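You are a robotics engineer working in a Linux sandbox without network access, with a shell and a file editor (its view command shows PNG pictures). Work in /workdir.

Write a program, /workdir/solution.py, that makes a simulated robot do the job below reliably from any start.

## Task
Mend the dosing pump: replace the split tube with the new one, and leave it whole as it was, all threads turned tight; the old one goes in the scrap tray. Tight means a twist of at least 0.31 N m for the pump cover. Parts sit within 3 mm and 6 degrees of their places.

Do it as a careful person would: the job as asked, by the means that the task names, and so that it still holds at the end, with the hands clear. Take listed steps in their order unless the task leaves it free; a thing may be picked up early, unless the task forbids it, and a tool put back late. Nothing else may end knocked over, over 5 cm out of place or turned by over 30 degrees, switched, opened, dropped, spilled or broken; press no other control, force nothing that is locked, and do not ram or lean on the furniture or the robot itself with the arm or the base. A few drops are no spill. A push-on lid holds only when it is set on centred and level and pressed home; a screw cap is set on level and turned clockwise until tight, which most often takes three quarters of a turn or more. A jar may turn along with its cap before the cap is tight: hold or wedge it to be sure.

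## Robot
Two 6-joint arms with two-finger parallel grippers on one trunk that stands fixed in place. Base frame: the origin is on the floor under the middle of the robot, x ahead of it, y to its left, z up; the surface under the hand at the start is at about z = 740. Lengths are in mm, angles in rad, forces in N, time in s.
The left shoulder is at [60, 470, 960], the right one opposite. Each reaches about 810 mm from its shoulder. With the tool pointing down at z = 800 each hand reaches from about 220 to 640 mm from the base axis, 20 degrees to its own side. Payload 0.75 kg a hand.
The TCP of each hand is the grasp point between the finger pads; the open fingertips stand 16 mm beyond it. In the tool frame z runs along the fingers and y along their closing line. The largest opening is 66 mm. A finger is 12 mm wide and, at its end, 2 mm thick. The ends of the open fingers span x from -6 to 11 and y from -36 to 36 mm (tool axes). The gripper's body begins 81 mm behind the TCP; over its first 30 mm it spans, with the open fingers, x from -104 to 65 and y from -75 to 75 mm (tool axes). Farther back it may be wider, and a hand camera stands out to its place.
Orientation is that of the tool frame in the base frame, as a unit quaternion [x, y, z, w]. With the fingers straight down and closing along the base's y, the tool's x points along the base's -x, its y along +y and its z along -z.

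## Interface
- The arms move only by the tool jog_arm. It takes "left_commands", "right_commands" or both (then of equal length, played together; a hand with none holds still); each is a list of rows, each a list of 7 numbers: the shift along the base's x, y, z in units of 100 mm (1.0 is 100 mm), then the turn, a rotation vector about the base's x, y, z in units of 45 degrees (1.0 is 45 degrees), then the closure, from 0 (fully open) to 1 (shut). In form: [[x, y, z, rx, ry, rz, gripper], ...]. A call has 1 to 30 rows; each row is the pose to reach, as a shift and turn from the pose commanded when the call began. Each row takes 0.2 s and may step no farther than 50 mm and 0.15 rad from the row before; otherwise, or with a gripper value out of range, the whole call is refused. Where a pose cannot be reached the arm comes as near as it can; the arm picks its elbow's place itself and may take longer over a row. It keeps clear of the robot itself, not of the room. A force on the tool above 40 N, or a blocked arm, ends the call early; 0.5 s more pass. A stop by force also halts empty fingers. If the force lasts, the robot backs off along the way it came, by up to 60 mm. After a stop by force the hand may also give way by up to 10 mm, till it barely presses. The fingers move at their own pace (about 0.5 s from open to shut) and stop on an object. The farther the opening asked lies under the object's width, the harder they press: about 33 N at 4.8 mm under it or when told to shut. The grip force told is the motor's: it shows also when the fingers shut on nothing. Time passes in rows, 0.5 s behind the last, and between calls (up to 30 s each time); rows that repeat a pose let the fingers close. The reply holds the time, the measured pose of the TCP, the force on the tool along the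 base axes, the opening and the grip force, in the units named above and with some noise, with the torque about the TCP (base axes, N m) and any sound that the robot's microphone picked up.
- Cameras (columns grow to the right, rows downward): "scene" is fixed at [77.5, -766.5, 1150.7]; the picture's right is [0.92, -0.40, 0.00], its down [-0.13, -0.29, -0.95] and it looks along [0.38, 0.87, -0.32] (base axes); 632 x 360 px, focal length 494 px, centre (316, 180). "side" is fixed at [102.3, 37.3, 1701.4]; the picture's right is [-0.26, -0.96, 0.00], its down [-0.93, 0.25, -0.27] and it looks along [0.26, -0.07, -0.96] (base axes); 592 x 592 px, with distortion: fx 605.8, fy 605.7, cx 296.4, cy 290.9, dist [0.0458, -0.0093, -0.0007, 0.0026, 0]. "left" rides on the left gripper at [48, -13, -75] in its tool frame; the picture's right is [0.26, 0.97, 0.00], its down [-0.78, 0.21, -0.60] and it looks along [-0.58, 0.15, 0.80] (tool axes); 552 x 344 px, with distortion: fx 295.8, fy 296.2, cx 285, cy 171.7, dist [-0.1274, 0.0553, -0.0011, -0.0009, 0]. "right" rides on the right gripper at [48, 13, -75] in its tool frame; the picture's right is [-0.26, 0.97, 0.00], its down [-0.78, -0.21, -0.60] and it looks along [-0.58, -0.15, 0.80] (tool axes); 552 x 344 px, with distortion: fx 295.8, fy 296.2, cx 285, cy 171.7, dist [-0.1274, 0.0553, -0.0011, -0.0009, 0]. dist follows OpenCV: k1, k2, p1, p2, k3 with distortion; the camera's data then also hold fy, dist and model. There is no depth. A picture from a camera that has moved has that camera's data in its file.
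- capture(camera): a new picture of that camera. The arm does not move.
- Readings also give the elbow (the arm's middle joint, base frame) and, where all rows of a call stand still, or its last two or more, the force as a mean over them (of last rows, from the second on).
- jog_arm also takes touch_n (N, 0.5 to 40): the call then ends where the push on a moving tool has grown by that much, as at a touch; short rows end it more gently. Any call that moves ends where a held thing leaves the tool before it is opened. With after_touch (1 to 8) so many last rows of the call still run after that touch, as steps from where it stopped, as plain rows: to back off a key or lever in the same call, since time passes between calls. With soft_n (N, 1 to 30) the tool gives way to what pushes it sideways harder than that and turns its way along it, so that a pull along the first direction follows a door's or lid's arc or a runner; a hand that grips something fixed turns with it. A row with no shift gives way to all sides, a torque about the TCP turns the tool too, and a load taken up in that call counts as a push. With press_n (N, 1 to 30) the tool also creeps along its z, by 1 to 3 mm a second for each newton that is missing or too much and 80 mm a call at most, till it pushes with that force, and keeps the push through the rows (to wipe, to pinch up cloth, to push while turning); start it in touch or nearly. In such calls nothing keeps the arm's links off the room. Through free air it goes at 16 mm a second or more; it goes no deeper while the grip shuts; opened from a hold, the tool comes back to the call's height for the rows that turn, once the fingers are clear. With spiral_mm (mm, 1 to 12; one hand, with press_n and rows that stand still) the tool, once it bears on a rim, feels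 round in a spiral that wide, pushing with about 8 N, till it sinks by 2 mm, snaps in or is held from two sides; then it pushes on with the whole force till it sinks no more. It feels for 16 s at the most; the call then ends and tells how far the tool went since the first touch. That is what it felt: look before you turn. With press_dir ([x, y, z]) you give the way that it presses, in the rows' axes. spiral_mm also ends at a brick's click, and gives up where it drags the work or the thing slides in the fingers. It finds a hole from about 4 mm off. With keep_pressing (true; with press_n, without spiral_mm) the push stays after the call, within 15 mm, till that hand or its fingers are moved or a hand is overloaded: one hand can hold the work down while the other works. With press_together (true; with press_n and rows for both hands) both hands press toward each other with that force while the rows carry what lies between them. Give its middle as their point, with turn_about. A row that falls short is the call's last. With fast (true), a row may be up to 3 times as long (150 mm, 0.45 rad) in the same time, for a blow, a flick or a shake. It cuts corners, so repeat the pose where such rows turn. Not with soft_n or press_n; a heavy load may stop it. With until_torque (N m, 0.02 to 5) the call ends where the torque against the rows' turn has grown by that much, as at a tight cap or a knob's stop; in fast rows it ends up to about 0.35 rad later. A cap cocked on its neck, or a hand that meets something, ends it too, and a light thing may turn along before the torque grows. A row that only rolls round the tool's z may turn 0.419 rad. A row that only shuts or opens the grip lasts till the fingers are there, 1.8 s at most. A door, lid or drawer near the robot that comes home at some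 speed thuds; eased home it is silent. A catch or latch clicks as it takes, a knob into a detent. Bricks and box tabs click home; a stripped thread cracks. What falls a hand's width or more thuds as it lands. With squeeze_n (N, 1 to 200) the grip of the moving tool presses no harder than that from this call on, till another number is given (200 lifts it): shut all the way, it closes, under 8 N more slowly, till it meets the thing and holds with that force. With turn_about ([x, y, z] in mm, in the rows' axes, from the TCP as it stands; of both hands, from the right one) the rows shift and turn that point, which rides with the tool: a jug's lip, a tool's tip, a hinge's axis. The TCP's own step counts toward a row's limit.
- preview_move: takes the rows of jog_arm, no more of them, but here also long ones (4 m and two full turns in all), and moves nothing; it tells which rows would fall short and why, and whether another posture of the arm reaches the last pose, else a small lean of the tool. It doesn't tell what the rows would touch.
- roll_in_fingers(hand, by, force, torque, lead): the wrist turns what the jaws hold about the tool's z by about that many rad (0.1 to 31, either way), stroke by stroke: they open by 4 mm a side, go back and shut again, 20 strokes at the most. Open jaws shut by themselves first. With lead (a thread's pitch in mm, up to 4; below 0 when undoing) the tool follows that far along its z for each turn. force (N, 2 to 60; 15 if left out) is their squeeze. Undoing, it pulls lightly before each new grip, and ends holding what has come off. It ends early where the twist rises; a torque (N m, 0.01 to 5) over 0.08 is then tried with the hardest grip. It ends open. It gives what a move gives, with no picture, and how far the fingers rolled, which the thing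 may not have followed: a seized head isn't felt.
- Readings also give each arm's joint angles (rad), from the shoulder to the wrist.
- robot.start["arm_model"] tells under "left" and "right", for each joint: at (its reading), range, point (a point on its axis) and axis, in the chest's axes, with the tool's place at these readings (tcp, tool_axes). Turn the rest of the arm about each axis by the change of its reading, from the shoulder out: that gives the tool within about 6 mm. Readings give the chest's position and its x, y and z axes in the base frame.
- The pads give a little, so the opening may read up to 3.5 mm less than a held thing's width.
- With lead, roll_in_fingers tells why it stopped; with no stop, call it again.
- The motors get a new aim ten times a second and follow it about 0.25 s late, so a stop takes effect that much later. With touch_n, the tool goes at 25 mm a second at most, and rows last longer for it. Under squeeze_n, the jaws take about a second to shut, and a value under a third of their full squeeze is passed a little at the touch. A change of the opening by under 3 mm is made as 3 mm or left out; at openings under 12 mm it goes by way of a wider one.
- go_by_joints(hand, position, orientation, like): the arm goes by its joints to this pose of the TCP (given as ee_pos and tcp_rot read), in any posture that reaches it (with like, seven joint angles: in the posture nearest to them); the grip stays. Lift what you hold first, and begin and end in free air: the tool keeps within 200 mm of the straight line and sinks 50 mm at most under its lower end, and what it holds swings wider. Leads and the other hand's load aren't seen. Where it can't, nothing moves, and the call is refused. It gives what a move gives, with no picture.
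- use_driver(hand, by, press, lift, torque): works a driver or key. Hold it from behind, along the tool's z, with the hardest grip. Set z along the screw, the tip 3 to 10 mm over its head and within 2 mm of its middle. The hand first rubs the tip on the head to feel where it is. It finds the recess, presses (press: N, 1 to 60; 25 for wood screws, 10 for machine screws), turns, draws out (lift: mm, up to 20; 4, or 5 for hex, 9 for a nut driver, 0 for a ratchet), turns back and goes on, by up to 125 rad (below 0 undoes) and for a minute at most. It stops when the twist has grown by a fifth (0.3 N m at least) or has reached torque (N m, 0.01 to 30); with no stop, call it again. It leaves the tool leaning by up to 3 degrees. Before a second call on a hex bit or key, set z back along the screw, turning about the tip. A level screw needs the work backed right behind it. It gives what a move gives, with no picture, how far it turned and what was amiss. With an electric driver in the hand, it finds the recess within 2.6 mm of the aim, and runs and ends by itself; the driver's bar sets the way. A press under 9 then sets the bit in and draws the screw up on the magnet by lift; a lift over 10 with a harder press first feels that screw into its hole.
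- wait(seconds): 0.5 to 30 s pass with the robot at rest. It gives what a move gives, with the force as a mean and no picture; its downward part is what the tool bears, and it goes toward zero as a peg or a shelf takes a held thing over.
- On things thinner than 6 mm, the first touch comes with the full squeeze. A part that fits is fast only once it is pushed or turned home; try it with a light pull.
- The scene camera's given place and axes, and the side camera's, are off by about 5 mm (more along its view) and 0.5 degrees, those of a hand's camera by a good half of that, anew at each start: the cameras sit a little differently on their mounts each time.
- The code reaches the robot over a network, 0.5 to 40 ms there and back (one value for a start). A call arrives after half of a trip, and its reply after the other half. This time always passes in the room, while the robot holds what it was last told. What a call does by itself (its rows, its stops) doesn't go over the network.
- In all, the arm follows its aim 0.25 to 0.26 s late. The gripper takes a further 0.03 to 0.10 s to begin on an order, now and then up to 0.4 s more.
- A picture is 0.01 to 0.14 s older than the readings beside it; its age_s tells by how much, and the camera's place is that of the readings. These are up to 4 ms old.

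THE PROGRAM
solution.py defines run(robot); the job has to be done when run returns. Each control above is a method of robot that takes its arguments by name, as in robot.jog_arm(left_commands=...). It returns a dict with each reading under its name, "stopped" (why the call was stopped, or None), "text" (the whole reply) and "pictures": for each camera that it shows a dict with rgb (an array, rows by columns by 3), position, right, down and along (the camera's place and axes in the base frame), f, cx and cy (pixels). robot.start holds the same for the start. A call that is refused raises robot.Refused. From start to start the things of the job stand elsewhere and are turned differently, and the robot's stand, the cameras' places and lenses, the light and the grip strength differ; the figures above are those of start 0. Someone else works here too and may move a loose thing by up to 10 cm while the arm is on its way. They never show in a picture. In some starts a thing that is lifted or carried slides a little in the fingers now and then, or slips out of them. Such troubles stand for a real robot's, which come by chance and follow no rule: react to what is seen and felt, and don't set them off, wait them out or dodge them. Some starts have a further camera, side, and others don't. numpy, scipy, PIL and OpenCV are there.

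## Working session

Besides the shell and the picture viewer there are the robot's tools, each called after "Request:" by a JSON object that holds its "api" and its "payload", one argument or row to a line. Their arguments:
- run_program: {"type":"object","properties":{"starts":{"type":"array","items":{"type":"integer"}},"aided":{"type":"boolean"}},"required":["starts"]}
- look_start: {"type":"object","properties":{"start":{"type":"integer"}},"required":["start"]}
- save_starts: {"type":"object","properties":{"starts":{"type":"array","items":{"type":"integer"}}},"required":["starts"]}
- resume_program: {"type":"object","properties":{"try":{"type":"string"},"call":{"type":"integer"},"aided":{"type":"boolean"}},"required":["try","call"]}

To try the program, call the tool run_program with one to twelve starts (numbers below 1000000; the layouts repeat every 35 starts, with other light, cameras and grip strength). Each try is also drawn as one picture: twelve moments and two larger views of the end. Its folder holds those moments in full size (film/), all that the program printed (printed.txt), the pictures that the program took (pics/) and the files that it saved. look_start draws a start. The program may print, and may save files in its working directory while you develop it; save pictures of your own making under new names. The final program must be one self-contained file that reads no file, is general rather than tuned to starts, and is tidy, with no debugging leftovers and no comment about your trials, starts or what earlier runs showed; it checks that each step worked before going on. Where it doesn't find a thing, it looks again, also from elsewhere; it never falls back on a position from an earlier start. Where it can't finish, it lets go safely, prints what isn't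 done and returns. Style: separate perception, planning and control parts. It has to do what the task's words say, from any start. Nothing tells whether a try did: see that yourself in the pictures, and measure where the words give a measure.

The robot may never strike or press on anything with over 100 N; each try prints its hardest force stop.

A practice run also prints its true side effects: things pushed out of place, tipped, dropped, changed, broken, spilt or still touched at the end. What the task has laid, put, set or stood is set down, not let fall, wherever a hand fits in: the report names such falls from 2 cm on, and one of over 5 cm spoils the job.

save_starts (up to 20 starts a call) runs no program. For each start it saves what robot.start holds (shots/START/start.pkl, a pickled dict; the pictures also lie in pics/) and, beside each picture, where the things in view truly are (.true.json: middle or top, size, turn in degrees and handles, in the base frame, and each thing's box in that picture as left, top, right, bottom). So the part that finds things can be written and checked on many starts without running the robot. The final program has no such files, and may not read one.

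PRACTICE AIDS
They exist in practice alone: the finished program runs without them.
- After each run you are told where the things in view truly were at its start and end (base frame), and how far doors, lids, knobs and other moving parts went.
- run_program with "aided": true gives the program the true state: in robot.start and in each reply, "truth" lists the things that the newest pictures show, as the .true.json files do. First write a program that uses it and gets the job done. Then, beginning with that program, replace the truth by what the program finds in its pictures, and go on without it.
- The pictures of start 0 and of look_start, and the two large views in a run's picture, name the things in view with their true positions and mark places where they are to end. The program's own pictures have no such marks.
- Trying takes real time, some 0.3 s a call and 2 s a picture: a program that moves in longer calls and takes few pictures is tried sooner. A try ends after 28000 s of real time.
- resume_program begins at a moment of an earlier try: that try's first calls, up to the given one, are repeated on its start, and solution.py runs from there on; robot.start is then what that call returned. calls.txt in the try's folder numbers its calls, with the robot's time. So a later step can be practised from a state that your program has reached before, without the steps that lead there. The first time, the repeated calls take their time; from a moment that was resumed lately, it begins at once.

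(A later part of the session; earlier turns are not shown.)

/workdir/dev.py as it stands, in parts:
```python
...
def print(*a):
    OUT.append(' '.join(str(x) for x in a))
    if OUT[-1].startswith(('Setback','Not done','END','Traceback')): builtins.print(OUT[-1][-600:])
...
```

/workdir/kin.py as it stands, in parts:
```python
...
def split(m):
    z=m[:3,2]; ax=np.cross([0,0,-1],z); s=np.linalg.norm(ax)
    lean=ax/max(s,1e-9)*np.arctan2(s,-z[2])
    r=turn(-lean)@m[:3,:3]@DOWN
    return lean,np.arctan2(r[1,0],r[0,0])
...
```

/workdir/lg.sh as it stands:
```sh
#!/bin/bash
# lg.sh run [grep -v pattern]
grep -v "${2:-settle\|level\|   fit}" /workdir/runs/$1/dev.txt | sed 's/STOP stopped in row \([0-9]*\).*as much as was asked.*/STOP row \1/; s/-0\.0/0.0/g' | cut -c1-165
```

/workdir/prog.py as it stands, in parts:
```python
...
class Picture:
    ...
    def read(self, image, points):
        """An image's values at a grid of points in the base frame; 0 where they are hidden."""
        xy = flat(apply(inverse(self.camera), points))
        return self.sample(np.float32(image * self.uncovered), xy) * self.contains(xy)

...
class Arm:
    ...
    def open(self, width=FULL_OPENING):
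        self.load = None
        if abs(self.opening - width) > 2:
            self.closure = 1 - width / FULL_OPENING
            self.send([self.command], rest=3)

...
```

```bash
cd /workdir && cat dev.py; ./lg.sh 041_start118 | tail -90
```

```text
# ======================= dev only =======================
import pickle, time, traceback
np.set_printoptions(suppress=True,precision=2,linewidth=200)
import builtins
OUT=[]
def print(*a):
    OUT.append(' '.join(str(x) for x in a))
    if OUT[-1].startswith(('Setback','Not done','END','Traceback')): builtins.print(OUT[-1][-600:])
TRUTH={}; LOG=[]; MOVES=[]; FITS=[]; N=[0]; SEEN=[{}]; JOB=[None]; T0=time.time()
NAMES={PACK:'detergent pack',PUMP:'dosing pump',SCRAP_TRAY:'scrap tray',OLD_TUBE:'split tube',NEW_TUBE:'new tube',ROTOR:'pump rotor',COVER:'pump cover'}
def true_pose(part,T):
    t=T.get(NAMES[part])
    if not t: return None
    dz,dy={PACK:(83,0),PUMP:(18,15),SCRAP_TRAY:(-15,0),OLD_TUBE:(-15,27.1),NEW_TUBE:(-15,27.1),ROTOR:(-18,0),COVER:(-42.5,0)}[part]
    return upright(np.add(t['centre'],(0,0,dz)),np.radians(t['yaw']))@pose((0,dy,0))
def say(m):
    l,y=lean_and_yaw(m); return '(%.1f %.1f %.1f|%.1f %.1f %.1f)'%(*m[:3,3],*np.degrees([l[0],l[1],y]))
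def saytool(m): return say(m@pose(rotation=TOOL_DOWN))
def tsay(part):
    t=SEEN[0].get(NAMES[part]); 
    return 'T'+say(true_pose(part,SEEN[0])).split('|')[0].replace('.0','')+'|t%d y%d)'%(t['tilt'],t['yaw']) if t else 'T-'
def trel(part):
    a,b=true_pose(PUMP,TRUTH),true_pose(part,TRUTH)
    if a is None or b is None: return ''
    r=inverse(a)@b; return 'T(%.0f %.0f %.0f|t%d y%.0f)'%(*r[:3,3],TRUTH[NAMES[part]]['tilt'],np.degrees(yaw_of(r)))
def wrapm(cls,name):
    def deco(f):
        old=getattr(cls,name); setattr(cls,name,lambda self,*a,**k:f(old,self,*a,**k)); return f
    return deco
@wrapm(Link,'call')
def _(old,self,name,**k):
    r=old(self,name,**k); N[0]+=1
    if name=='capture':
        SEEN[0]={t['name']:t for t in r.get('truth',[]) if 'centre' in t}; TRUTH.update(SEEN[0])
    extra=[l for l in r['text'].split('\n') if l and not l.startswith(('left_','right_','chest','time_s','left joints','right joints','stopped','picture','truth','stops so far'))]
    if r.get('stopped'): print(f'[{N[0]}] STOP',r['stopped'][:60] if 'as much as was asked' in r['stopped'] and N[0]>70 else r['stopped'][:400])
    if extra and name!='capture': print(f'[{N[0]}] TEXT',extra)
    return r
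@wrapm(Arm,'look')
def _(old,self):
    p=old(self); p.n=N[0]; j=JOB[0]
    LOG.append(dict(n=N[0],side=self.side,camera=p.camera,mount=self.mount,opening=self.opening,truth=SEEN[0],poses={k.name:v for k,v in j.scene.poses.items()},mounted=[k.name for k in j.scene.mounted],load=self.load and self.load.name,joints=self.joints,errors=self.reading_errors,data={k:v for k,v in self.link.readings['pictures'][self.side].items() if k!='rgb'}))
    return p
@wrapm(Arm,'send')
def _(old,self,commands,rest=1,**k):
    a=(self.side,self.commanded_joints(),self.joints,self.slack.copy())
    try: return old(self,commands,rest,**k)
    finally: MOVES.append(a+(self.commanded_joints(),self.joints,self.link.readings['stopped'],len(commands),self.load and self.load.name,N[0],self.reading('ft_force'),self.reading('moment'),self.kinematics.sag(self.joints)-self.kinematics.sag(a[2])))
def show(arm,tag):
    print(f'[{N[0]}] {tag} {arm.side[0]}',saytool(arm.pose),'s%d'%arm.kinematics.span(arm.pose),'F',*np.round(arm.reading('ft_force')).astype(int),'M',*arm.reading('moment'),'tw%.2f'%arm.twist,'w',arm.opening)
@wrapm(Arm,'settle')
def _(old,self,goal,tol,tries=5):
    n=N[0]; old(self,goal,tol,tries); g=self.kinematics.within_reach(goal)
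    print('   settle',N[0]-n,'tol',tol,(g[:3,3]-self.pose[:3,3]).round(1),np.degrees(length(rotvec(g@inverse(self.pose)))).round(1))
for _n in ('close_on','roll','lower','press'):
    @wrapm(Arm,_n)
    def _(old,self,*a,_n=_n,**k):
        r=old(self,*a,**k); show(self,_n); return r
@wrapm(Arm,'level')
def _(old,self,seen,h):
    r=old(self,seen,h); print('   level',self.side,(self.reading_errors*1000).round()); return r
@wrapm(Scene,'fit')
def _(old,self,picture,part,guess,search,frame=None):
    f=old(self,picture,part,guess,search,frame); FITS.append((picture.n,part.name,guess,search and tuple(search),frame,tuple(f)))
    if search is HUNG: print('      hung %.2f/%d c%.2f'%(f.share,f.edges,f.colour),say(inverse(self.poses[PUMP])@f.pose))
    return f
VERBOSE=[True]
@wrapm(Job,'offset_in_pump')
def _(old,self,part):
    VERBOSE[0]=False; n=len(FITS)
    try: r=old(self,part)
    finally: VERBOSE[0]=True
    print(f'[{N[0]}] rel {part.name}',say(r),trel(part),*['%.2f'%f[5][2] for f in FITS[n:]],'F',*np.round(self.arm.reading('ft_force')).astype(int)); return r
@wrapm(Scene,'hangs_on_rotor')
def _(old,self,*a):
    r=old(self,*a); print('   hangs',r,'rotor',say(self.in_pump(ROTOR)),trel(ROTOR),'tube',trel(OLD_TUBE)); return r
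@wrapm(Scene,'fits_anywhere')
def _(old,self,picture,part):
    v=VERBOSE[0]; VERBOSE[0]=False; r=old(self,picture,part); VERBOSE[0]=v
    if part is not PACK: print(f'   anywhere{picture.n} {part.name}',*['%.2f/%d c%.2f %s'%(f.share,f.edges,f.colour,say(f.pose)) for f in sorted(r,key=lambda f:-f.share)[:2]],tsay(part))
    return r
@wrapm(Scene,'accept')
def _(old,self,part,fits,**k):
    r=old(self,part,fits,**k)
    if (VERBOSE[0] or not r) and (r or part is not PACK): print(f'   fit{N[0]} {part.name}',*['%.2f/%d c%.2f'%(f.share,f.edges,f.colour) for f in fits[:3]],say(self.poses[part]) if r else 'NOT SEEN',tsay(part))
    return r
_spot=plan_spot
def plan_spot(arm,scene,room,*a):
    r=_spot(arm,scene,room,*a); print('   spot',r,r is not None and 'room %.0f'%room[np.unravel_index(length(TABLE_GRID-r).argmin(),room.shape)]); return r
_plan=plan_hold
def plan_hold(arms,scene,part,target,former):
    c=_plan(arms,scene,part,target,former); arm,hold,h=c; print('   plan',part.name,arm.side,saytool(hold),'half' if h else '',[int(arm.kinematics.span(p@hold)) for p in (scene.poses[part]@lifted(0,h),target) if p is not None]); return c
_carry=plan_carry
def plan_carry(arm,scene,goal):
    r=_carry(arm,scene,goal); print('   carry',*[m[:3,3].round().astype(int) for m in [arm.pose]+r]); return r
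def run(robot):
    try:
        JOB[0]=Job(robot); print('mounts',[a.mount[:3,3] for a in JOB[0].arms]); JOB[0].run()
    except Exception: print(traceback.format_exc())
    finally:
        pickle.dump(dict(log=LOG,moves=MOVES,fits=FITS),open('log.pkl','wb')); print('END',N[0],'calls',JOB[0].arms[0].link.readings['time_s'],'s; cpu',round(time.process_time()),*[p.name+trel(p) for p in (NEW_TUBE,ROTOR)])
        open('dev.txt','w').write('\n'.join(OUT)+'\n')
mounts [array([ 52.43, -12.13, -77.71]), array([ 50.89,  12.03, -77.56])]
   anywhere3 pump 0.82/420 c0.53 (409.3 30.9 807.8|0.8 -1.4 -98.8) T(404.7 28.1 807|t0 y-101)
   anywhere10 scrap tray 0.80/204 c0.95 (395.8 -149.3 740.9|0.1 2.3 85.2) 0.78/206 c0.93 (395.6 -149.4 741.2|0.1 2.4 -94.8) T(392 -137 745|t0 y-90)
   anywhere12 scrap tray 0.88/229 c0.90 (393.4 -145.3 742.3|-0.1 1.6 85.2) 0.88/229 c0.90 (393.4 -145.3 742.3|-0.1 1.6 -94.8) T(392 -137 745|t0 y-90)
   anywhere15 new tube 0.98/162 c0.65 (488.0 170.5 748.5|0.1 0.5 -94.5) 0.97/164 c0.66 (488.7 170.6 747.7|0.0 0.0 -94.7) T(494 171.2 745|t0 y-96)
Done: find the parts.
   anywhere21 pump 0.64/481 c0.35 (401.3 22.1 807.6|0.2 -0.4 -99.3) T(404.7 28.1 807|t0 y-101)
[30] close_on l (398.3 22.4 868.3|0.0 0.1 -99.0) s571 F 10 -14 1 M 0.12 0.08 0.04 tw0.04 w 10.9
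[33] roll l (398.8 21.5 870.6|-0.4 -0.6 115.5) s570 F -1 2 -3 M 0.18 0.15 -0.19 tw-0.19 w 10.9
[47] close_on l (398.9 23.4 870.6|-0.1 0.2 -65.2) s571 F 10 -12 0 M 0.12 0.13 0.07 tw0.07 w 10.9
[49] roll l (399.2 22.0 872.5|-0.6 -0.4 115.8) s570 F 5 -7 -1 M 0.06 0.05 -0.1 tw-0.10 w 10.9
[51] rel cover (-2.6 -3.4 19.3|-0.4 0.7 34.9) T(-2 -3 20|t1 y34) 0.92 0.94 0.66 F 1 1 -6
   spot [312. 315.] room 75
   carry [397  24 888] [397  24 904] [353 175 904] [353 175 841] [312 316 841] [312 316 833]
[60] STOP row 6
[60] lower l (310.5 317.6 781.7|1.1 0.4 -90.1) s297 F 0 0 0 M 0.04 -0.42 0.02 tw0.03 w 10.9
Done: take the cover off.
   spot [405. 408.] room 61
   plan rotor left (0.0 0.0 37.0|1.5 -4.8 -162.0)  [552]
[77] close_on l (400.3 21.2 844.9|-5.2 -1.0 99.7) s553 F -5 7 2 M 0.08 0.12 0.04 tw0.05 w 20.1
      hung 0.52/181 c0.29 (4.1 3.6 20.2|11.9 -8.6 0.7)
      hung 0.60/134 c0.43 (-0.5 0.9 1.9|0.1 -0.4 3.9)
   hangs False rotor (3.3 3.2 20.5|10.9 -9.8 -0.4) T(-1 -2 18|t15 y-1) tube T(-2 1 4|t8 y5)
   spot [405. 402.] room 57
   carry [396  22 885] [396  22 905] [399 155 905] [399 155 843] [405 406 843] [405 406 831]
[95] STOP stopped in row 6 (left hand): the force on the tool changed 
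[95] lower l (402.2 407.5 781.2|-4.7 0.4 -93.2) s347 F 0 0 4 M 0.02 0.04 0.08 tw0.08 w 20.1
Done: take the rotor out.
   plan split tube right (0.0 -71.8 26.0|0.0 10.0 0.0)  [542, 416]
   anywhere101 scrap tray 0.87/231 c0.89 (392.7 -145.4 742.8|-0.1 1.7 -94.8) 0.86/231 c0.89 (392.7 -145.4 742.8|-0.1 1.7 85.2) T(392 -137 745|t0 y-90)
   plan split tube right (0.0 -71.8 26.0|0.0 10.0 0.0)  [542, 416]
[110] close_on r (333.9 40.7 839.4|1.6 0.2 -99.9) s580 F -2 -2 4 M 0.13 0.03 0.06 tw0.06 w 13.9
   carry [332  40 863] [332  40 883] [ 351 -143  883] [ 351 -143  885]
[118] STOP stopped in row 6 (right hand): the force on the tool changed
[118] lower r (347.1 -137.3 777.8|10.9 1.7 -95.3) s415 F 2 2 -2 M 0.03 -0.15 0.04 tw0.01 w 13.9
Done: put the split tube in the scrap tray.
   plan new tube left (0.0 -71.8 26.0|0.0 0.0 0.0)  [462, 517]
   plan new tube left (0.0 -71.8 26.0|0.0 0.0 0.0)  [462, 517]
[137] close_on l (420.3 172.6 770.7|0.1 0.0 -94.8) s467 F 1 0 4 M 0.2 0.05 0.04 tw0.04 w 13.9
   carry [420 173 771] [420 173 806] [408 153 806] [408 153 876] [331  35 876] [331  35 880]
[142] rel new tube (-0.1 1.5 44.6|0.1 1.9 -0.4) T(1 1 44|t2 y0) 0.71 0.72 F -6 11 0
[144] rel new tube (-1.5 0.5 34.1|-0.5 0.8 0.4) T(-1 1 33|t1 y0) 0.69 0.70 F 6 -12 -2
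[148] rel new tube (-0.1 -0.2 14.7|0.1 7.7 -1.9) T(2 0 13|t7 y-2) 0.68 0.70 F 5 -7 -2
[154] press l (331.0 34.7 835.2|-3.6 -0.5 -98.5) s506 F 1 1 11 M 0.88 0.22 0.06 tw0.07 w 13.9
[155] rel new tube (1.1 1.0 1.6|0.4 -0.7 -0.9) T(1 1 0|t0 y0) 0.80 0.68 F 1 1 11
[158] rel new tube (1.0 0.7 1.8|0.2 -0.4 -1.4) T(1 1 0|t0 y0) 0.78 0.71 F -1 2 0
[163] rel new tube (0.7 0.9 1.8|0.0 0.1 -0.7) T(1 1 0|t0 y0) 0.74 0.87 0.88 F 6 -10 -2
Done: fit the new tube.
   plan rotor left (0.0 0.0 37.0|1.5 -4.8 -162.0)  [353, 552]
   plan rotor left (0.0 0.0 37.0|1.5 -4.8 -162.0)  [353, 555]
[176] close_on l (404.0 401.5 775.4|5.0 0.0 -90.3) s355 F 0 0 3 M 0.02 -0.18 0.09 tw0.11 w 20.5
   carry [404 401 775] [404 401 818] [401 146 818] [401 146 896] [400  19 896] [400  19 890]
[182] rel rotor (5.0 3.8 50.1|1.9 -4.7 0.0) T(4 3 48|t2 y0) 0.90 0.77 F 9 -10 0
[184] rel rotor (-0.4 -0.1 32.5|-0.1 0.2 0.6) T(-1 0 31|t3 y0) 0.92 0.70 F -10 14 -1
[186] rel rotor (0.4 0.1 24.0|-0.1 0.1 0.2) T(0 0 22|t3 y0) 0.90 0.68 F 2 -1 3
[188] press l (400.2 18.6 845.8|-1.0 -0.5 98.9) s568 F 6 -5 14 M 0.09 0.21 -0.1 tw-0.10 w 20.1
[189] rel rotor (0.1 -0.1 1.9|0.0 0.4 0.1) T(0 0 0|t2 y0) 0.82 0.66 F 6 -5 14
[189] press l (400.2 18.6 845.8|-1.0 -0.5 98.9) s568 F 6 -5 14 M 0.09 0.21 -0.1 tw-0.10 w 20.1
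[193] press l (400.6 18.2 845.2|-1.2 -1.4 99.1) s566 F -1 1 23 M 0.33 0.2 0.04 tw0.04 w 20.1
[197] rel rotor (-0.3 -0.3 1.3|1.0 -1.0 0.3) T(-1 0 0|t1 y0) 0.80 0.73 F -5 9 2
[202] rel rotor (-0.5 -0.7 1.7|0.4 0.1 2.1) T(-1 0 0|t0 y0) 0.77 0.88 0.94 F -10 16 -2
Done: fit the rotor.
   plan cover left (0.0 0.0 63.0|0.0 -10.0 180.0)  [315, 552]
   plan cover left (0.0 0.0 63.0|0.0 -10.0 180.0)  [315, 553]
   anywhere209 cover 0.89/83 c0.87 (322.2 320.5 731.6|-1.7 -0.9 -90.3) 0.88/86 c0.84 (322.9 321.0 731.4|-0.7 -1.6 89.8) T(321 322 720.5|t0 y89)
[215] close_on l (321.7 321.5 793.6|9.9 -0.2 -89.9) s320 F 5 -4 0 M 0.16 0.11 0.14 tw0.12 w 10.9
   carry [322 322 794] [322 322 831] [362 170 831] [362 170 912] [402  18 912] [402  18 918]
[221] rel cover (-4.1 -0.1 36.2|-0.3 0.5 0.4) T(-6 1 34|t2 y0) 0.90 0.90 0.71 F 7 -7 -3
[223] rel cover (-1.0 -1.7 31.8|-0.4 -0.2 -0.1) T(-1 -1 32|t1 y0) 0.97 0.89 0.71 F -9 10 -2
[228] rel cover (1.4 0.7 9.8|0.0 -0.2 -7.0) T(1 1 10|t1 y-7) 0.97 0.94 0.73 F 7 -10 -2
[233] rel cover (-0.1 0.3 12.3|0.0 0.0 -6.8) T(-1 1 12|t1 y-7) 0.97 0.92 0.73 F -10 14 -1
[234] press l (401.4 12.6 887.1|-10.0 2.2 74.1) s562 F -6 7 5 M 0.09 0.15 0.13 tw0.16 w 10.9
[235] rel cover (0.8 2.0 6.4|0.4 0.0 -7.1) T(0 2 6|t0 y-7) 0.96 0.97 0.73 F -6 7 5
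[242] rel cover (-0.7 -0.6 3.3|0.0 0.2 -7.2) T(-1 0 4|t0 y-7) 0.86 1.00 0.96 F -12 16 -5
[245] roll l (394.7 -4.9 937.6|-1.9 -0.9 69.4) s600 F 4 -6 2 M 0.02 0.02 0.12 tw0.12 w 66.0
[255] close_on l (399.8 24.6 872.6|0.2 0.1 74.2) s572 F 3 -3 0 M 0.04 -0.18 0.0 tw0.00 w 10.9
[259] roll l (398.9 20.7 877.1|-0.1 -0.5 138.5) s573 F 5 -5 0 M 0.03 -0.12 0.13 tw0.13 w 10.9
   anywhere266 pump T(405.7 27.1 807|t0 y-101)
[267] roll l (382.7 33.8 946.2|0.9 0.3 -46.8) s576 F 8 -12 0 M 0.08 0.04 0.14 tw0.14 w 66.0
[275] close_on l (400.1 21.9 872.1|0.0 0.1 -41.3) s573 F 4 -5 6 M 0.22 0.08 0.02 tw0.02 w 10.9
[278] roll l (399.5 22.4 870.2|0.4 0.1 138.6) s573 F 7 -8 11 M 0.42 0.28 0.21 tw0.21 w 10.9
   anywhere287 pump 0.69/496 c0.45 (400.5 24.2 807.1|0.0 -0.1 -99.3) T(404.7 27.1 807|t0 y-101)
[288] roll l (378.4 36.7 935.6|0.7 0.1 -47.3) s567 F 8 -10 -1 M 0.17 0.01 0.06 tw0.06 w 66.0
[297] close_on l (398.6 22.9 870.0|0.5 0.2 -41.6) s573 F 8 -10 7 M 0.37 0.25 0.1 tw0.10 w 10.9
[300] STOP stopped in row 14 (left hand): the torque grew by the amount asked; the commanded pose is now the measured one
[300] roll l (400.8 21.0 868.0|0.0 -0.3 142.9) s573 F 4 -5 3 M 0.18 0.01 -0.15 tw-0.15 w 10.9
[301] roll l (400.8 21.0 868.0|0.0 -0.3 143.1) s573 F -8 10 -2 M -0.22 -0.2 0.25 tw0.25 w 10.9
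[302] roll l (400.7 21.0 868.0|0.0 -0.3 142.8) s573 F -8 9 -2 M -0.14 -0.12 0.62 tw0.62 w 10.9
Done: screw the cover on tight.
END 307 calls 478.3 s; cpu 20 new tubeT(-1 2 0|t0 y1) rotorT(0 0 0|t0 y0)
```

```bash
cd /workdir && cat > cs.py <<'E'
import sys,glob,re
for d in sorted(sum([glob.glob('runs/%s_start*'%a) for a in sys.argv[1:]],[])):
    try: L=open(d+'/dev.txt').read().split('\n')
    except Exception: continue
    idx=[i for i,l in enumerate(L) if l.startswith('Done: fit the rotor')]
    if not idx: continue
    L=L[idx[-1]:]
    k=[i for i,l in enumerate(L) if 'rel cover' in l]
    if not k: continue
    L=L[k[-1]:]
    out=[]; prev=None
    for l in L:
        m=re.search(r'(close_on|roll|press) . \(\S+ \S+ (\S+)\|\S+ \S+ (\S+)\) s(\d+) F (\S+) (\S+) (\S+) .* tw(\S+) w (\S+)',l)
        if not m or float(m[9])>20: continue
        if m[1]=='close_on': out.append('| c z%.0f F%s'%(float(m[2]),m[7]))
        elif m[1]=='press': out.append('p F%s'%(m[7]))
        elif prev!='roll': out.append('r z%.0f F%s'%(float(m[2]),m[7]))
        prev=m[1]
    print(d[5:],' '.join(out))
E
python3 cs.py 038 039 040 041; grep -h "pump cover" runs/041_start118/*.txt | head -5; ls runs/041_start118
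```

```text
038_start22 | c z873 F4 r z870 F3 | c z870 F4 r z869 F2
038_start24 | c z873 F7 r z870 F6 | c z870 F0 r z870 F0
038_start25 | c z872 F8 r z870 F8 | c z871 F0 r z869 F0
038_start27 | c z873 F3 r z870 F5 | c z870 F4 r z870 F-1
038_start57 | c z874 F3 r z870 F2 | c z870 F0 r z869 F-1
038_start59 | c z875 F6 r z872 F6 | c z869 F0 r z868 F2
038_start60 | c z874 F3 r z872 F2 | c z870 F9 r z868 F-4
038_start62 | c z874 F9 r z870 F17 | c z872 F3 r z871 F1
039_start70 | c z874 F5 r z872 F6 | c z871 F8 r z869 F3
039_start71 | c z872 F3 r z870 F0 | c z881 F0 r z879 F0
039_start72 | c z872 F3 r z869 F0 | c z870 F-4 r z869 F0
039_start75 | c z874 F0 r z870 F5 | c z869 F-1 r z869 F3
039_start76 | c z875 F-1 r z873 F0 | c z871 F4 r z869 F-3
039_start77 | c z873 F-1 r z870 F0 | c z869 F0 r z869 F3
039_start79 | c z871 F5 r z868 F5 | c z871 F0 r z870 F1
039_start82 | c z874 F1 r z871 F0 | c z872 F0 r z869 F4
039_start89 | c z874 F0 r z871 F-1 | c z870 F0 r z869 F2
039_start90 | c z873 F2 r z871 F8 | c z871 F-1 r z869 F2
039_start93 | c z874 F0 r z871 F2 | c z872 F4 r z870 F-1
040_start101 | c z873 F2 r z870 F1 | c z870 F4 r z869 F-2
040_start104 | c z873 F4 r z871 F0 | c z871 F3 r z869 F5
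040_start14 | c z872 F2 r z869 F1 | c z870 F0 r z869 F5
040_start25 | c z872 F7 r z870 F7 | c z872 F1 r z870 F0
040_start34 | c z873 F0 r z870 F7 | c z870 F0 r z868 F0
040_start57 | c z872 F1 r z869 F1 | c z870 F1 r z869 F0
040_start70 | c z873 F6 r z871 F6 | c z871 F2 r z869 F1
040_start85 | c z878 F1 r z874 F2 | c z871 F2 r z869 F4
040_start96 | c z873 F0 r z870 F0 | c z869 F0 r z869 F0
040_start98 | c z874 F0 r z870 F7 | c z871 F4 r z870 F-4
040_start99 | c z875 F3 r z871 F5 | c z872 F1 r z871 F0
041_start108 | c z873 F0 r z870 F-1 | c z869 F-1 r z869 F0
041_start109 | c z874 F0 r z870 F1 | c z870 F0 r z869 F4
041_start113 | c z875 F0 r z871 F0 | c z870 F2 r z869 F5
041_start115 | c z873 F8 r z869 F6 | c z869 F2 r z868 F1
041_start116 | c z872 F0 r z868 F1 | c z870 F3 r z870 F3
041_start118 | c z873 F0 r z877 F0 | c z872 F6 r z870 F11 | c z870 F7 r z868 F3
041_start121 | c z875 F4 r z872 F8 | c z870 F-2 r z870 F0
041_start122 | c z873 F0 r z869 F3 | c z870 F0 r z870 F3
041_start123 | c z873 F3 r z869 F4 | c z870 F11 r z870 F4
041_start126 | c z874 F0 r z870 F9 | c z869 F3 r z869 F-5
041_start137 | c z874 F1 r z870 F2 | c z871 F-1 r z870 F-4
041_start8 | c z878 F-2 r z871 F-2 | c z872 F0 r z870 F4
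calls.txt
dev.txt
film
film.png
log.pkl
pics
printed.txt
solution.py
```

```bash
cd /workdir && cat exp/res.py exp/x3.py exp/cfg.json; ./lg.sh 041_start113 | tail -22; ./lg.sh 041_start8 | tail -22
```

```text
def resumed(robot,run,n,start,load=None):
    class Fake: pass
    f=Fake(); f.start=pickle.load(open(f'/workdir/shots/{start}/start.pkl','rb'))
    j=JOB[0]=Job(f); link=j.arms[0].link; link.robot=robot; link.readings.update(robot.start); N[0]=n
    log=pickle.load(open(f'/workdir/runs/{run}/log.pkl','rb'))['log']; e=min((x for x in log if x['n']>n),key=lambda x:x['n'])
    P={p.name:p for p in NAMES}
    j.scene.poses={P[k]:v for k,v in e['poses'].items()}; j.scene.mounted=[P[k] for k in e['mounted']]
    for a in j.arms:
        x=[x for x in log if x['side']==a.side and x['n']<=n]
        if x: a.reading_errors=x[-1]['errors']
        a.assume_command(np.zeros(6)); a.closure=1-a.opening/66
        if a.side==e['side']: j.arm=a
    return j
def guarded(f):
    def run(robot):
        try: f(robot)
        except Exception: print(traceback.format_exc())
        finally:
            pickle.dump(dict(log=LOG,moves=MOVES,fits=FITS),open('log.pkl','wb')); open('dev.txt','w').write('\n'.join(OUT)+'\n')
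    return run
exec(open('/workdir/exp/res.py').read())
def held(j,run,n,part):
    d=pickle.load(open(f'/workdir/runs/{run}/log.pkl','rb')); a=j.arm
    m=[m for m in d['moves'] if m[9]==n][-1]
    a.command=a.kinematics.forward(m[4]); a.closure=1.0; a.load=part
    f=[f for f in d['fits'] if f[0]>n and f[1]==part.name][0]
    a.load_pose=inverse(a.pose)@f[2]
def state(j,tag):
    o=j.offset_in_pump(ROTOR); builtins.print(tag,say(o),trel(ROTOR),'tube',trel(NEW_TUBE),'F',np.round(j.arm.reading('ft_force')),'M',j.arm.reading('moment'),'z %.1f'%j.arm.pose[2,3])
@guarded
def run(robot):
    import json
    run_,n,start,variants=json.load(open('/workdir/exp/cfg.json'))[str(round(robot.start['time_s'],1))]
    j=resumed(robot,run_,n,start); held(j,run_,n,ROTOR); a=j.arm
    state(j,'start')
    for v in variants:
        c=a.command
        if v=='circle': a.send([moved(c,(5*np.cos(t),5*np.sin(t),0)) for t in np.linspace(0,4*np.pi,17)]+[c])
        if v=='twist': a.send([c@lifted(0,t) for t in (0.05,0.1,0.1,0,-0.1,-0.1,0,0.1,0.1,0,-0.1,-0.1,0)])
        if v=='rock': a.send([pivoted(c,0.05*np.array([np.cos(t),np.sin(t),0]),j.scene.poses[ROTOR][:3,3]) for t in np.linspace(0,4*np.pi,17)]+[c])
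        if v=='both': a.send([pivoted(c@lifted(0,0.07*np.sin(1.5*t)),0.05*np.array([np.cos(t),np.sin(t),0]),j.scene.poses[ROTOR][:3,3]) for t in np.linspace(0,4*np.pi,19)]+[c])
        if v=='big': a.send([pivoted(c@lifted(0,0.1*np.sin(1.5*t)),0.1*np.array([np.cos(t),np.sin(t),0])*min(1,t/1.5,(4*np.pi-t)/1.5),j.scene.poses[ROTOR][:3,3]) for t in np.linspace(0,4*np.pi,25)])
        if v=='press': a.press(28)
        if v=='side':
            x=j.scene.poses[PUMP][:3,0]
            a.send([moved(c,8*np.sin(t)*x) for t in np.linspace(0,4*np.pi,17)])
        if v=='in':
            for o in plan_way_in(ROTOR,None)[1:]: a.go(j.tool_at(o))
        if v=='w': a.wiggle(j.scene.poses[PUMP][:3,3])
        if v=='p18': a.press(18)
        if v=='out':
            hold=inverse(a.load_pose); a.relax(); j.release(); a.open(); a.travel(j.scene.poses[ROTOR]@hold@LOOKOUT)
        if v=='relax': a.relax()
        if v=='release':
            a.relax(); a.open(38)
        if v=='regrip':
            a.close_on(ROTOR,j.scene.poses[ROTOR]); a.press(25)
        if v=='poke':
            a.rise(30); a.closure=1.0; a.send([a.command],rest=4)
            g=j.scene.poses[ROTOR]@aim((4,0,36+16+6),yaw_of(inverse(j.scene.poses[ROTOR])@a.pose@pose(rotation=TOOL_DOWN)))
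            g=a.kinematics.within_reach(g)
            a.settle(g,1.0); a.go(moved(g,(0,0,-8))); a.press(25); builtins.print('poke F',a.reading('ft_force')); a.relax(); a.rise(40); a.open()
        if v!='p18': state(j,v)
{"331.8": ["024_start25", 215, 25, ["in", "w", "p18", "w", "out"]], "277.4": ["025_start26", 197, 26, ["in", "w", "p18", "w", "out"]], "290.2": ["025_start26", 211, 26, ["in", "w", "p18", "w", "out"]], "315.7": ["025_start12", 205, 12, ["in", "w", "p18", "w", "out"]], "331.2": ["025_start12", 222, 12, ["in", "w", "p18", "w", "out"]]}   plan cover left (0.0 0.0 63.0|0.0 -15.0 180.0)  [335, 560]
[255] close_on l (309.0 322.4 784.6|0.0 14.9 -0.1) s334 F 6 -3 0 M 0.06 0.09 0.07 tw0.08 w 11.2
   carry [309 322 785] [309 322 827] [390 198 827] [390 198 909] [481  59 909] [481  59 918]
[261] rel cover (1.1 -0.1 42.7|0.0 0.1 0.0) T(1 1 42|t1 y0) 1.00 0.99 0.66 F 2 -1 -5
[264] rel cover (-0.8 -0.1 33.8|0.0 0.0 -0.3) T(-1 0 34|t1 y0) 1.00 1.00 0.66 F 3 -3 2
[269] rel cover (-1.2 0.2 9.1|0.2 0.1 -7.3) T(-1 0 8|t1 y-7) 0.99 0.99 0.66 F 10 -10 -2
[274] rel cover (1.6 2.6 13.3|0.5 -0.2 -7.0) T(2 3 12|t1 y-7) 0.99 0.99 0.71 F -3 2 -4
[279] rel cover (-2.4 -1.5 10.8|-0.2 0.4 -7.1) T(-2 -1 10|t1 y-7) 1.00 1.00 0.65 F -11 9 -1
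[280] press l (479.8 59.0 876.1|-14.8 0.4 87.7) s564 F 2 -4 6 M 0.17 0.14 0.01 tw0.05 w 11.2
[281] rel cover (-0.5 -0.5 4.1|0.2 0.1 -7.0) T(0 0 4|t0 y-7) 0.99 1.00 0.73 F 2 -4 6
[287] rel cover (-0.5 -0.7 4.3|-0.2 0.2 -6.7) T(0 0 4|t0 y-7) 0.83 1.00 1.00 F -12 12 -3
[290] roll l (481.8 32.5 939.1|-6.6 -6.5 82.6) s601 F 5 -6 2 M 0.11 0.06 0.13 tw0.12 w 65.9
[297] close_on l (478.8 61.7 875.0|0.1 0.4 87.5) s597 F -10 10 0 M 0.08 -0.11 0.01 tw0.01 w 11.2
[301] roll l (479.2 61.0 870.8|0.0 -0.1 147.1) s595 F -6 6 0 M 0.01 0.05 0.13 tw0.13 w 11.2
[308] roll l (460.6 72.8 928.6|0.2 -0.8 -38.7) s587 F 15 -15 2 M 0.13 0.08 0.11 tw0.11 w 65.9
[314] close_on l (482.1 61.1 870.5|-0.3 -0.1 -32.9) s596 F -5 4 2 M 0.07 -0.12 0.11 tw0.11 w 11.2
[317] STOP stopped in row 9 (left hand): the torque grew by the amount asked; the commanded pose is now the measured one
[317] roll l (482.4 61.1 869.0|-0.2 0.1 175.5) s597 F 13 -12 5 M 0.19 0.03 0.0 tw0.00 w 11.5
[318] roll l (482.4 61.1 869.0|-0.2 0.1 175.6) s597 F 10 -11 4 M 0.2 0.02 0.28 tw0.28 w 11.5
[319] roll l (482.3 61.1 869.0|-0.2 0.2 175.1) s597 F 1 -4 3 M 0.15 0.04 0.58 tw0.58 w 11.5
Done: screw the cover on tight.
END 324 calls 483.4 s; cpu 23 new tubeT(0 2 0|t0 y0) rotorT(0 0 0|t0 y2)
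Done: fit the rotor.
   plan cover left (0.0 0.0 63.0|0.0 -15.0 180.0) half [314, 560]
   plan cover left (0.0 0.0 63.0|0.0 -15.0 180.0)  [314, 559]
[237] close_on l (304.2 331.5 783.3|14.8 -0.1 -90.5) s309 F -1 -1 2 M 0.02 -0.12 0.09 tw0.06 w 11.0
   carry [304 331 783] [304 331 833] [393 195 833] [393 195 911] [481  58 911] [481  58 916]
[243] rel cover (3.1 0.7 33.2|-0.2 0.5 -0.1) T(5 2 34|t6 y180) 0.83 0.86 0.71 F 14 -13 -1
[246] rel cover (-1.1 -0.3 34.3|0.0 -0.1 -0.3) T(1 1 36|t7 y180) 0.86 0.92 0.74 F -11 8 -2
[251] rel cover (0.9 0.1 11.9|-0.3 -0.3 -6.8) T(2 1 12|t6 y174) 0.85 0.87 0.77 F -6 6 3
[252] press l (480.2 58.9 879.0|-14.6 0.1 88.3) s565 F 2 -3 8 M 0.05 0.02 0.03 tw0.03 w 11.0
[253] rel cover (-0.2 -0.3 3.6|0.2 -0.1 -6.6) T(-0 0 4|t0 y173) 0.99 0.99 0.73 F 2 -3 8
[260] rel cover (0.0 -0.2 5.8|0.1 -0.1 -7.1) T(1 0 4|t0 y173) 0.86 1.00 0.97 F -13 12 -3
[263] roll l (479.2 32.5 941.0|-6.8 -6.2 83.2) s600 F -13 14 -3 M 0.07 0.07 0.1 tw0.10 w 66.1
[270] close_on l (478.5 59.2 877.9|0.1 0.1 87.5) s598 F -12 13 -2 M 0.07 -0.14 0.04 tw0.04 w 11.0
[274] roll l (479.8 59.5 870.6|-0.1 -0.1 147.3) s596 F 3 -3 -2 M 0.06 0.02 0.16 tw0.16 w 11.0
[282] roll l (457.2 72.0 932.0|0.5 -0.2 -38.6) s588 F 4 -3 -2 M -0.15 0.05 0.08 tw0.08 w 66.1
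[291] close_on l (481.1 60.9 872.2|0.1 0.2 -32.6) s598 F -5 4 0 M 0.06 -0.1 0.14 tw0.14 w 11.0
[294] STOP stopped in row 15 (left hand): the torque grew by the amount asked; the commanded pose is now the measured one
[294] roll l (483.2 59.6 870.3|0.1 0.1 148.5) s600 F 12 -11 4 M 0.19 0.22 0.07 tw0.07 w 11.3
[295] roll l (483.3 59.6 870.3|0.1 0.1 148.5) s600 F 4 -5 3 M 0.08 0.01 0.44 tw0.44 w 11.3
[296] roll l (483.2 59.7 870.3|0.1 0.0 147.8) s599 F -5 3 1 M 0.02 -0.13 0.71 tw0.71 w 11.3
Done: screw the cover on tight.
END 301 calls 463.7 s; cpu 22 new tubeT(-0 1 0|t0 y-0) rotorT(-0 0 0|t0 y3)
```

```bash
cd /workdir && ./lg.sh 041_start123 | sed -n '/split tube in the scrap/,/Done: fit the rotor/p'; echo; ./lg.sh 041_start137 | sed -n '/Done: fit the new tube/,/Done: fit the rotor/p'
```

```text
Done: put the split tube in the scrap tray.
   plan new tube left (0.0 -71.8 26.0|0.0 -10.0 180.0)  [397, 528]
   plan new tube left (0.0 -71.8 26.0|0.0 -10.0 180.0)  [397, 528]
Setback: the new tube is not where it was.
   plan new tube left (0.0 -71.8 26.0|0.0 -10.0 180.0)  [408, 528]
   plan new tube left (0.0 -71.8 26.0|0.0 -10.0 180.0)  [408, 528]
   anywhere164 new tube 0.99/303 c0.76 (454.0 144.2 745.7|1.2 0.8 -96.0) 0.91/299 c0.74 (454.0 144.1 745.6|0.0 0.0 -96.1) T(458 156.1 745|t0 y-94)
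   plan new tube left (0.0 -71.8 26.0|0.0 -10.0 180.0)  [431, 528]
[178] close_on l (382.7 151.7 769.4|-9.5 0.7 83.7) s432 F -6 8 3 M 0.07 0.09 0.09 tw-0.10 w 13.8
   carry [383 152 769] [383 152 875] [362   1 875] [362   1 879]
[181] rel new tube (0.7 -2.4 43.3|-0.5 0.2 0.5) T(0 -2 43|t1 y0) 0.73 0.81 F -7 12 -1
[184] rel new tube (-0.3 -1.0 32.1|0.1 0.1 -0.3) T(0 -1 32|t0 y-1) 0.71 0.81 F 7 -12 -2
[189] rel new tube (-1.0 0.7 14.4|0.0 -7.1 2.1) T(-3 1 14|t7 y2) 0.69 0.69 F 4 -6 -4
[194] rel new tube (1.3 0.4 13.9|-0.2 -4.6 1.6) T(-0 0 13|t7 y1) 0.68 0.71 F 7 -10 -2
[197] rel new tube (-0.3 -0.8 13.2|-0.3 -8.7 1.7) T(-3 -1 13|t9 y1) 0.67 0.67 F -1 1 -6
[202] press l (360.3 0.6 832.3|-9.0 -3.5 107.2) s529 F -4 8 10 M 0.07 0.21 -0.12 tw0.08 w 13.8
[203] rel new tube (0.0 -1.2 0.9|0.1 0.7 -0.4) T(-0 -1 0|t0 y-1) 0.81 0.76 F -4 8 10
[206] rel new tube (-0.4 -1.2 1.1|0.2 0.6 -0.4) T(-0 -1 0|t0 y-1) 0.81 0.78 F -6 9 1
[211] rel new tube (0.0 -1.5 2.6|-0.4 -0.4 -0.2) T(-0 -1 0|t0 y-1) 0.78 0.94 0.94 F -3 4 -4
Done: fit the new tube.
   plan rotor left (0.0 0.0 37.0|-3.1 -9.5 162.0)  [289, 560]
   plan rotor left (0.0 0.0 37.0|-3.1 -9.5 162.0)  [289, 559]
[225] close_on l (333.3 429.5 776.1|10.0 -0.4 -92.1) s282 F 7 -1 0 M 0.0 0.09 0.06 tw0.07 w 20.3
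   carry [333 430 776] [333 430 817] [337 416 817] [337 416 845] [401 146 845] [401 146 899] [430  24 899] [430  24 891]
[233] rel rotor (1.6 -0.1 50.7|-1.2 -4.4 0.4) T(-1 0 48|t1 y0) 0.91 0.67 F 1 -2 3
[235] rel rotor (-0.7 0.6 35.1|0.0 0.5 -0.2) T(-2 1 33|t5 y0) 0.90 0.59 F -12 15 -1
[240] rel rotor (-0.4 -0.2 20.6|-0.2 -1.0 -0.4) T(-2 -0 18|t4 y0) 0.86 0.57 F 1 -1 -5
[243] rel rotor (1.7 -0.6 7.0|0.3 0.0 -0.6) T(0 -0 3|t4 y0) 0.91 0.50 F 6 -6 13
[248] rel rotor (2.6 1.9 20.2|-0.3 -1.5 0.3) T(1 2 17|t1 y0) 0.89 0.55 F 14 -16 -1
[253] rel rotor (2.3 -0.3 24.1|-0.4 -1.8 0.0) T(0 -0 21|t2 y0) 0.86 0.57 F -12 14 -1
[258] rel rotor (-1.1 -0.7 22.9|-0.1 0.6 -0.1) T(-2 -0 20|t4 y0) 0.88 0.63 F -2 1 -4
[261] rel rotor (1.2 -0.6 7.5|0.4 -0.5 -0.2) T(0 -0 3|t3 y0) 0.87 0.53 F -10 11 8
[266] rel rotor (-0.1 -0.6 21.2|0.0 0.4 -0.2) T(-1 -1 18|t4 y0) 0.90 0.64 F -5 6 -3
[269] rel rotor (1.6 -0.4 7.1|0.4 0.0 -0.3) T(0 -0 3|t4 y0) 0.89 0.53 F 2 -4 18
[274] rel rotor (4.2 2.0 21.5|-1.1 -5.3 0.1) T(2 2 18|t5 y0) 0.84 0.62 F 12 -14 1
[279] rel rotor (-1.8 -2.2 22.9|-0.4 -0.6 0.2) T(-3 -2 20|t2 y0) 0.82 0.63 F -11 14 -3
[284] rel rotor (-0.1 0.3 23.2|-0.4 -0.7 0.2) T(-1 0 20|t2 y0) 0.80 0.60 F -4 5 -1
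[287] rel rotor (1.1 -0.5 7.2|0.4 -0.5 -3.3) T(1 -0 4|t3 y-1) 0.82 0.54 F -2 1 11
[292] rel rotor (-0.1 0.9 18.7|0.8 0.2 2.0) T(-1 0 16|t2 y3) 0.82 0.50 F 15 -18 -1
[295] rel rotor (0.9 -0.5 7.6|-0.3 -1.3 -2.9) T(0 -0 3|t1 y1) 0.82 0.50 F 6 -8 16
Setback: the rotor does not go into its place.
[300] lower l (429.2 21.5 846.5|3.1 0.2 91.8) s595 F -6 7 2 M -0.36 -0.26 0.03 tw0.02 w 20.3
   plan rotor left (0.0 0.0 37.0|-3.1 -9.5 162.0)  [555, 557]
   anywhere306 pump 0.65/492 c0.57 (430.6 23.9 807.8|0.2 -0.4 -71.7) T(436.1 33.1 807|t0 y-70)
   plan rotor left (0.0 0.0 37.0|-3.1 -9.5 162.0)  [555, 558]
[318] close_on l (428.5 24.6 848.3|-9.4 0.4 90.4) s560 F -8 10 1 M 0.03 0.03 0.08 tw0.07 w 20.3
[319] rel rotor (0.2 -0.1 4.4|0.3 2.1 -0.9) T(1 -0 2|t5 y0) 0.85 0.54 F -8 10 1
[321] press l (428.6 24.1 848.1|-9.4 0.3 90.4) s560 F -3 4 7 M 0.26 0.28 -0.11 tw0.06 w 20.3
[325] press l (430.5 23.8 846.1|-9.9 0.1 90.6) s560 F -4 5 22 M 0.4 0.41 0.05 tw0.12 w 20.3
[329] rel rotor (1.0 -0.1 2.9|-0.7 -2.6 0.2) T(0 -0 0|t1 y1) 0.98 0.48 F -5 5 2
   anywhere334 pump 0.72/563 c0.58 (429.6 22.1 805.6|0.1 0.1 -71.8) T(437.1 32.1 807|t0 y-70)
[334] rel rotor (-0.1 -0.1 3.1|0.1 -0.2 1.9) T(-0 -1 0|t0 y3) 0.72 0.72 0.88 0.88 F -1 1 0
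Done: fit the rotor.

Done: fit the new tube.
   plan rotor left (0.0 0.0 37.0|4.6 -14.3 -162.0)  [371, 551]
   plan rotor left (0.0 0.0 37.0|4.6 -14.3 -162.0)  [371, 550]
[210] close_on l (425.7 272.1 775.2|0.4 -14.7 -179.7) s372 F 0 0 0 M -0.11 0.07 0.04 tw0.07 w 20.5
   carry [426 272 775] [426 272 826] [433 146 826] [433 146 902] [440  13 902] [440  13 891]
[216] rel rotor (2.7 -0.6 50.5|-0.1 0.1 -2.9) T(3 -1 50|t1 y-1) 0.80 0.85 F 0 -2 2
[218] rel rotor (0.1 1.1 33.8|0.1 0.1 -0.2) T(-1 0 33|t1 y2) 0.84 0.81 F 0 -1 -3
[223] rel rotor (-1.3 0.3 21.6|-0.1 0.7 0.2) T(-1 0 21|t1 y3) 0.81 0.81 F 10 -11 -2
[228] rel rotor (-1.1 0.8 22.3|-0.4 0.3 0.1) T(-1 0 21|t1 y2) 0.82 0.79 F 4 -5 -3
[233] rel rotor (0.8 -0.5 25.3|0.3 -0.4 0.1) T(1 -1 25|t1 y2) 0.84 0.77 F -10 10 0
[235] press l (439.8 14.0 845.6|-14.5 -6.1 113.2) s547 F 2 -1 14 M 0.3 0.17 0.04 tw0.05 w 20.5
[236] rel rotor (0.1 0.3 4.4|0.3 -0.5 -0.3) T(-0 0 3|t0 y2) 0.82 0.76 F 2 -1 14
[236] press l (439.8 14.0 845.6|-14.5 -6.1 113.2) s547 F 2 -1 14 M 0.3 0.17 0.04 tw0.05 w 20.5
[240] press l (441.1 11.9 842.9|-15.3 -6.8 112.9) s545 F -1 4 24 M 0.35 0.34 0.09 tw0.04 w 20.2
[244] rel rotor (-0.3 0.2 2.9|-0.3 3.2 2.3) T(1 -0 2|t5 y-0) 0.80 0.77 F -1 -1 1
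[246] rel rotor (-0.4 0.2 2.5|-1.2 3.9 0.6) T(1 -0 1|t5 y-0) 0.80 0.74 F -4 1 12
[251] rel rotor (0.7 0.2 4.6|-0.1 0.2 1.1) T(1 -0 1|t4 y-0) 0.81 0.91 0.88 F 1 2 -4
   plan rotor left (0.0 0.0 37.0|4.6 -14.3 -162.0)  [552, 550]
   plan rotor left (0.0 0.0 37.0|4.6 -14.3 -162.0)  [552, 550]
[261] close_on l (439.8 12.7 847.8|-13.8 -5.4 111.5) s552 F -10 12 2 M -0.14 0.04 0.07 tw0.09 w 20.2
[262] rel rotor (-0.1 0.1 2.9|-0.4 1.6 0.8) T(1 -0 1|t4 y-0) 0.83 0.71 F -10 12 2
[264] press l (440.0 12.6 847.8|-13.8 -5.4 111.5) s552 F -2 4 8 M 0.23 0.4 0.09 tw0.16 w 20.2
[269] press l (441.8 9.6 844.4|-15.1 -6.4 111.0) s549 F -5 7 24 M 0.49 0.37 0.09 tw0.04 w 19.8
[273] rel rotor (-0.1 -0.3 1.4|0.5 1.4 7.3) T(1 -0 0|t2 y1) 0.80 0.74 F -1 0 3
[275] rel rotor (-0.1 -0.1 1.1|-0.1 1.4 1.3) T(1 -0 0|t2 y-4) 0.77 0.74 F -5 3 11
[276] TEXT ["left hand out of reach, approached as far as the arm can: row 1 (row 1: the arm can't take that pose from this posture; short by 0.0 mm and 0.07 rad)"]
[280] rel rotor (0.1 0.0 1.7|0.0 0.0 -6.5) T(-0 0 0|t0 y-6) 0.79 0.91 0.92 F -6 8 -2
   plan rotor left (0.0 0.0 37.0|4.6 -14.3 -162.0)  [554, 551]
   plan rotor left (0.0 0.0 37.0|4.6 -14.3 -162.0)  [554, 552]
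[294] close_on l (440.3 15.5 842.7|-14.4 -3.1 102.8) s553 F -1 1 -1 M -0.2 -0.14 0.08 tw0.05 w 20.5
[295] rel rotor (-0.1 -0.4 0.4|0.0 -0.2 -0.6) T(-0 0 0|t0 y-1) 0.80 0.71 F -1 1 -1
[298] press l (441.2 14.8 842.3|-14.7 -3.5 102.8) s552 F 5 -4 8 M 0.3 0.23 0.05 tw0.09 w 20.5
[303] press l (442.1 13.8 841.7|-16.0 -4.0 102.3) s549 F -5 7 23 M 0.46 0.42 0.04 tw0.12 w 20.5
[307] rel rotor (-0.2 0.2 0.8|0.7 1.5 -1.1) T(-0 0 0|t2 y1) 0.79 0.63 F -3 2 2
[312] rel rotor (0.0 -0.1 1.6|-0.1 0.0 -5.4) T(-0 0 0|t0 y-4) 0.78 0.91 0.89 F 2 0 -4
Done: fit the rotor.
```

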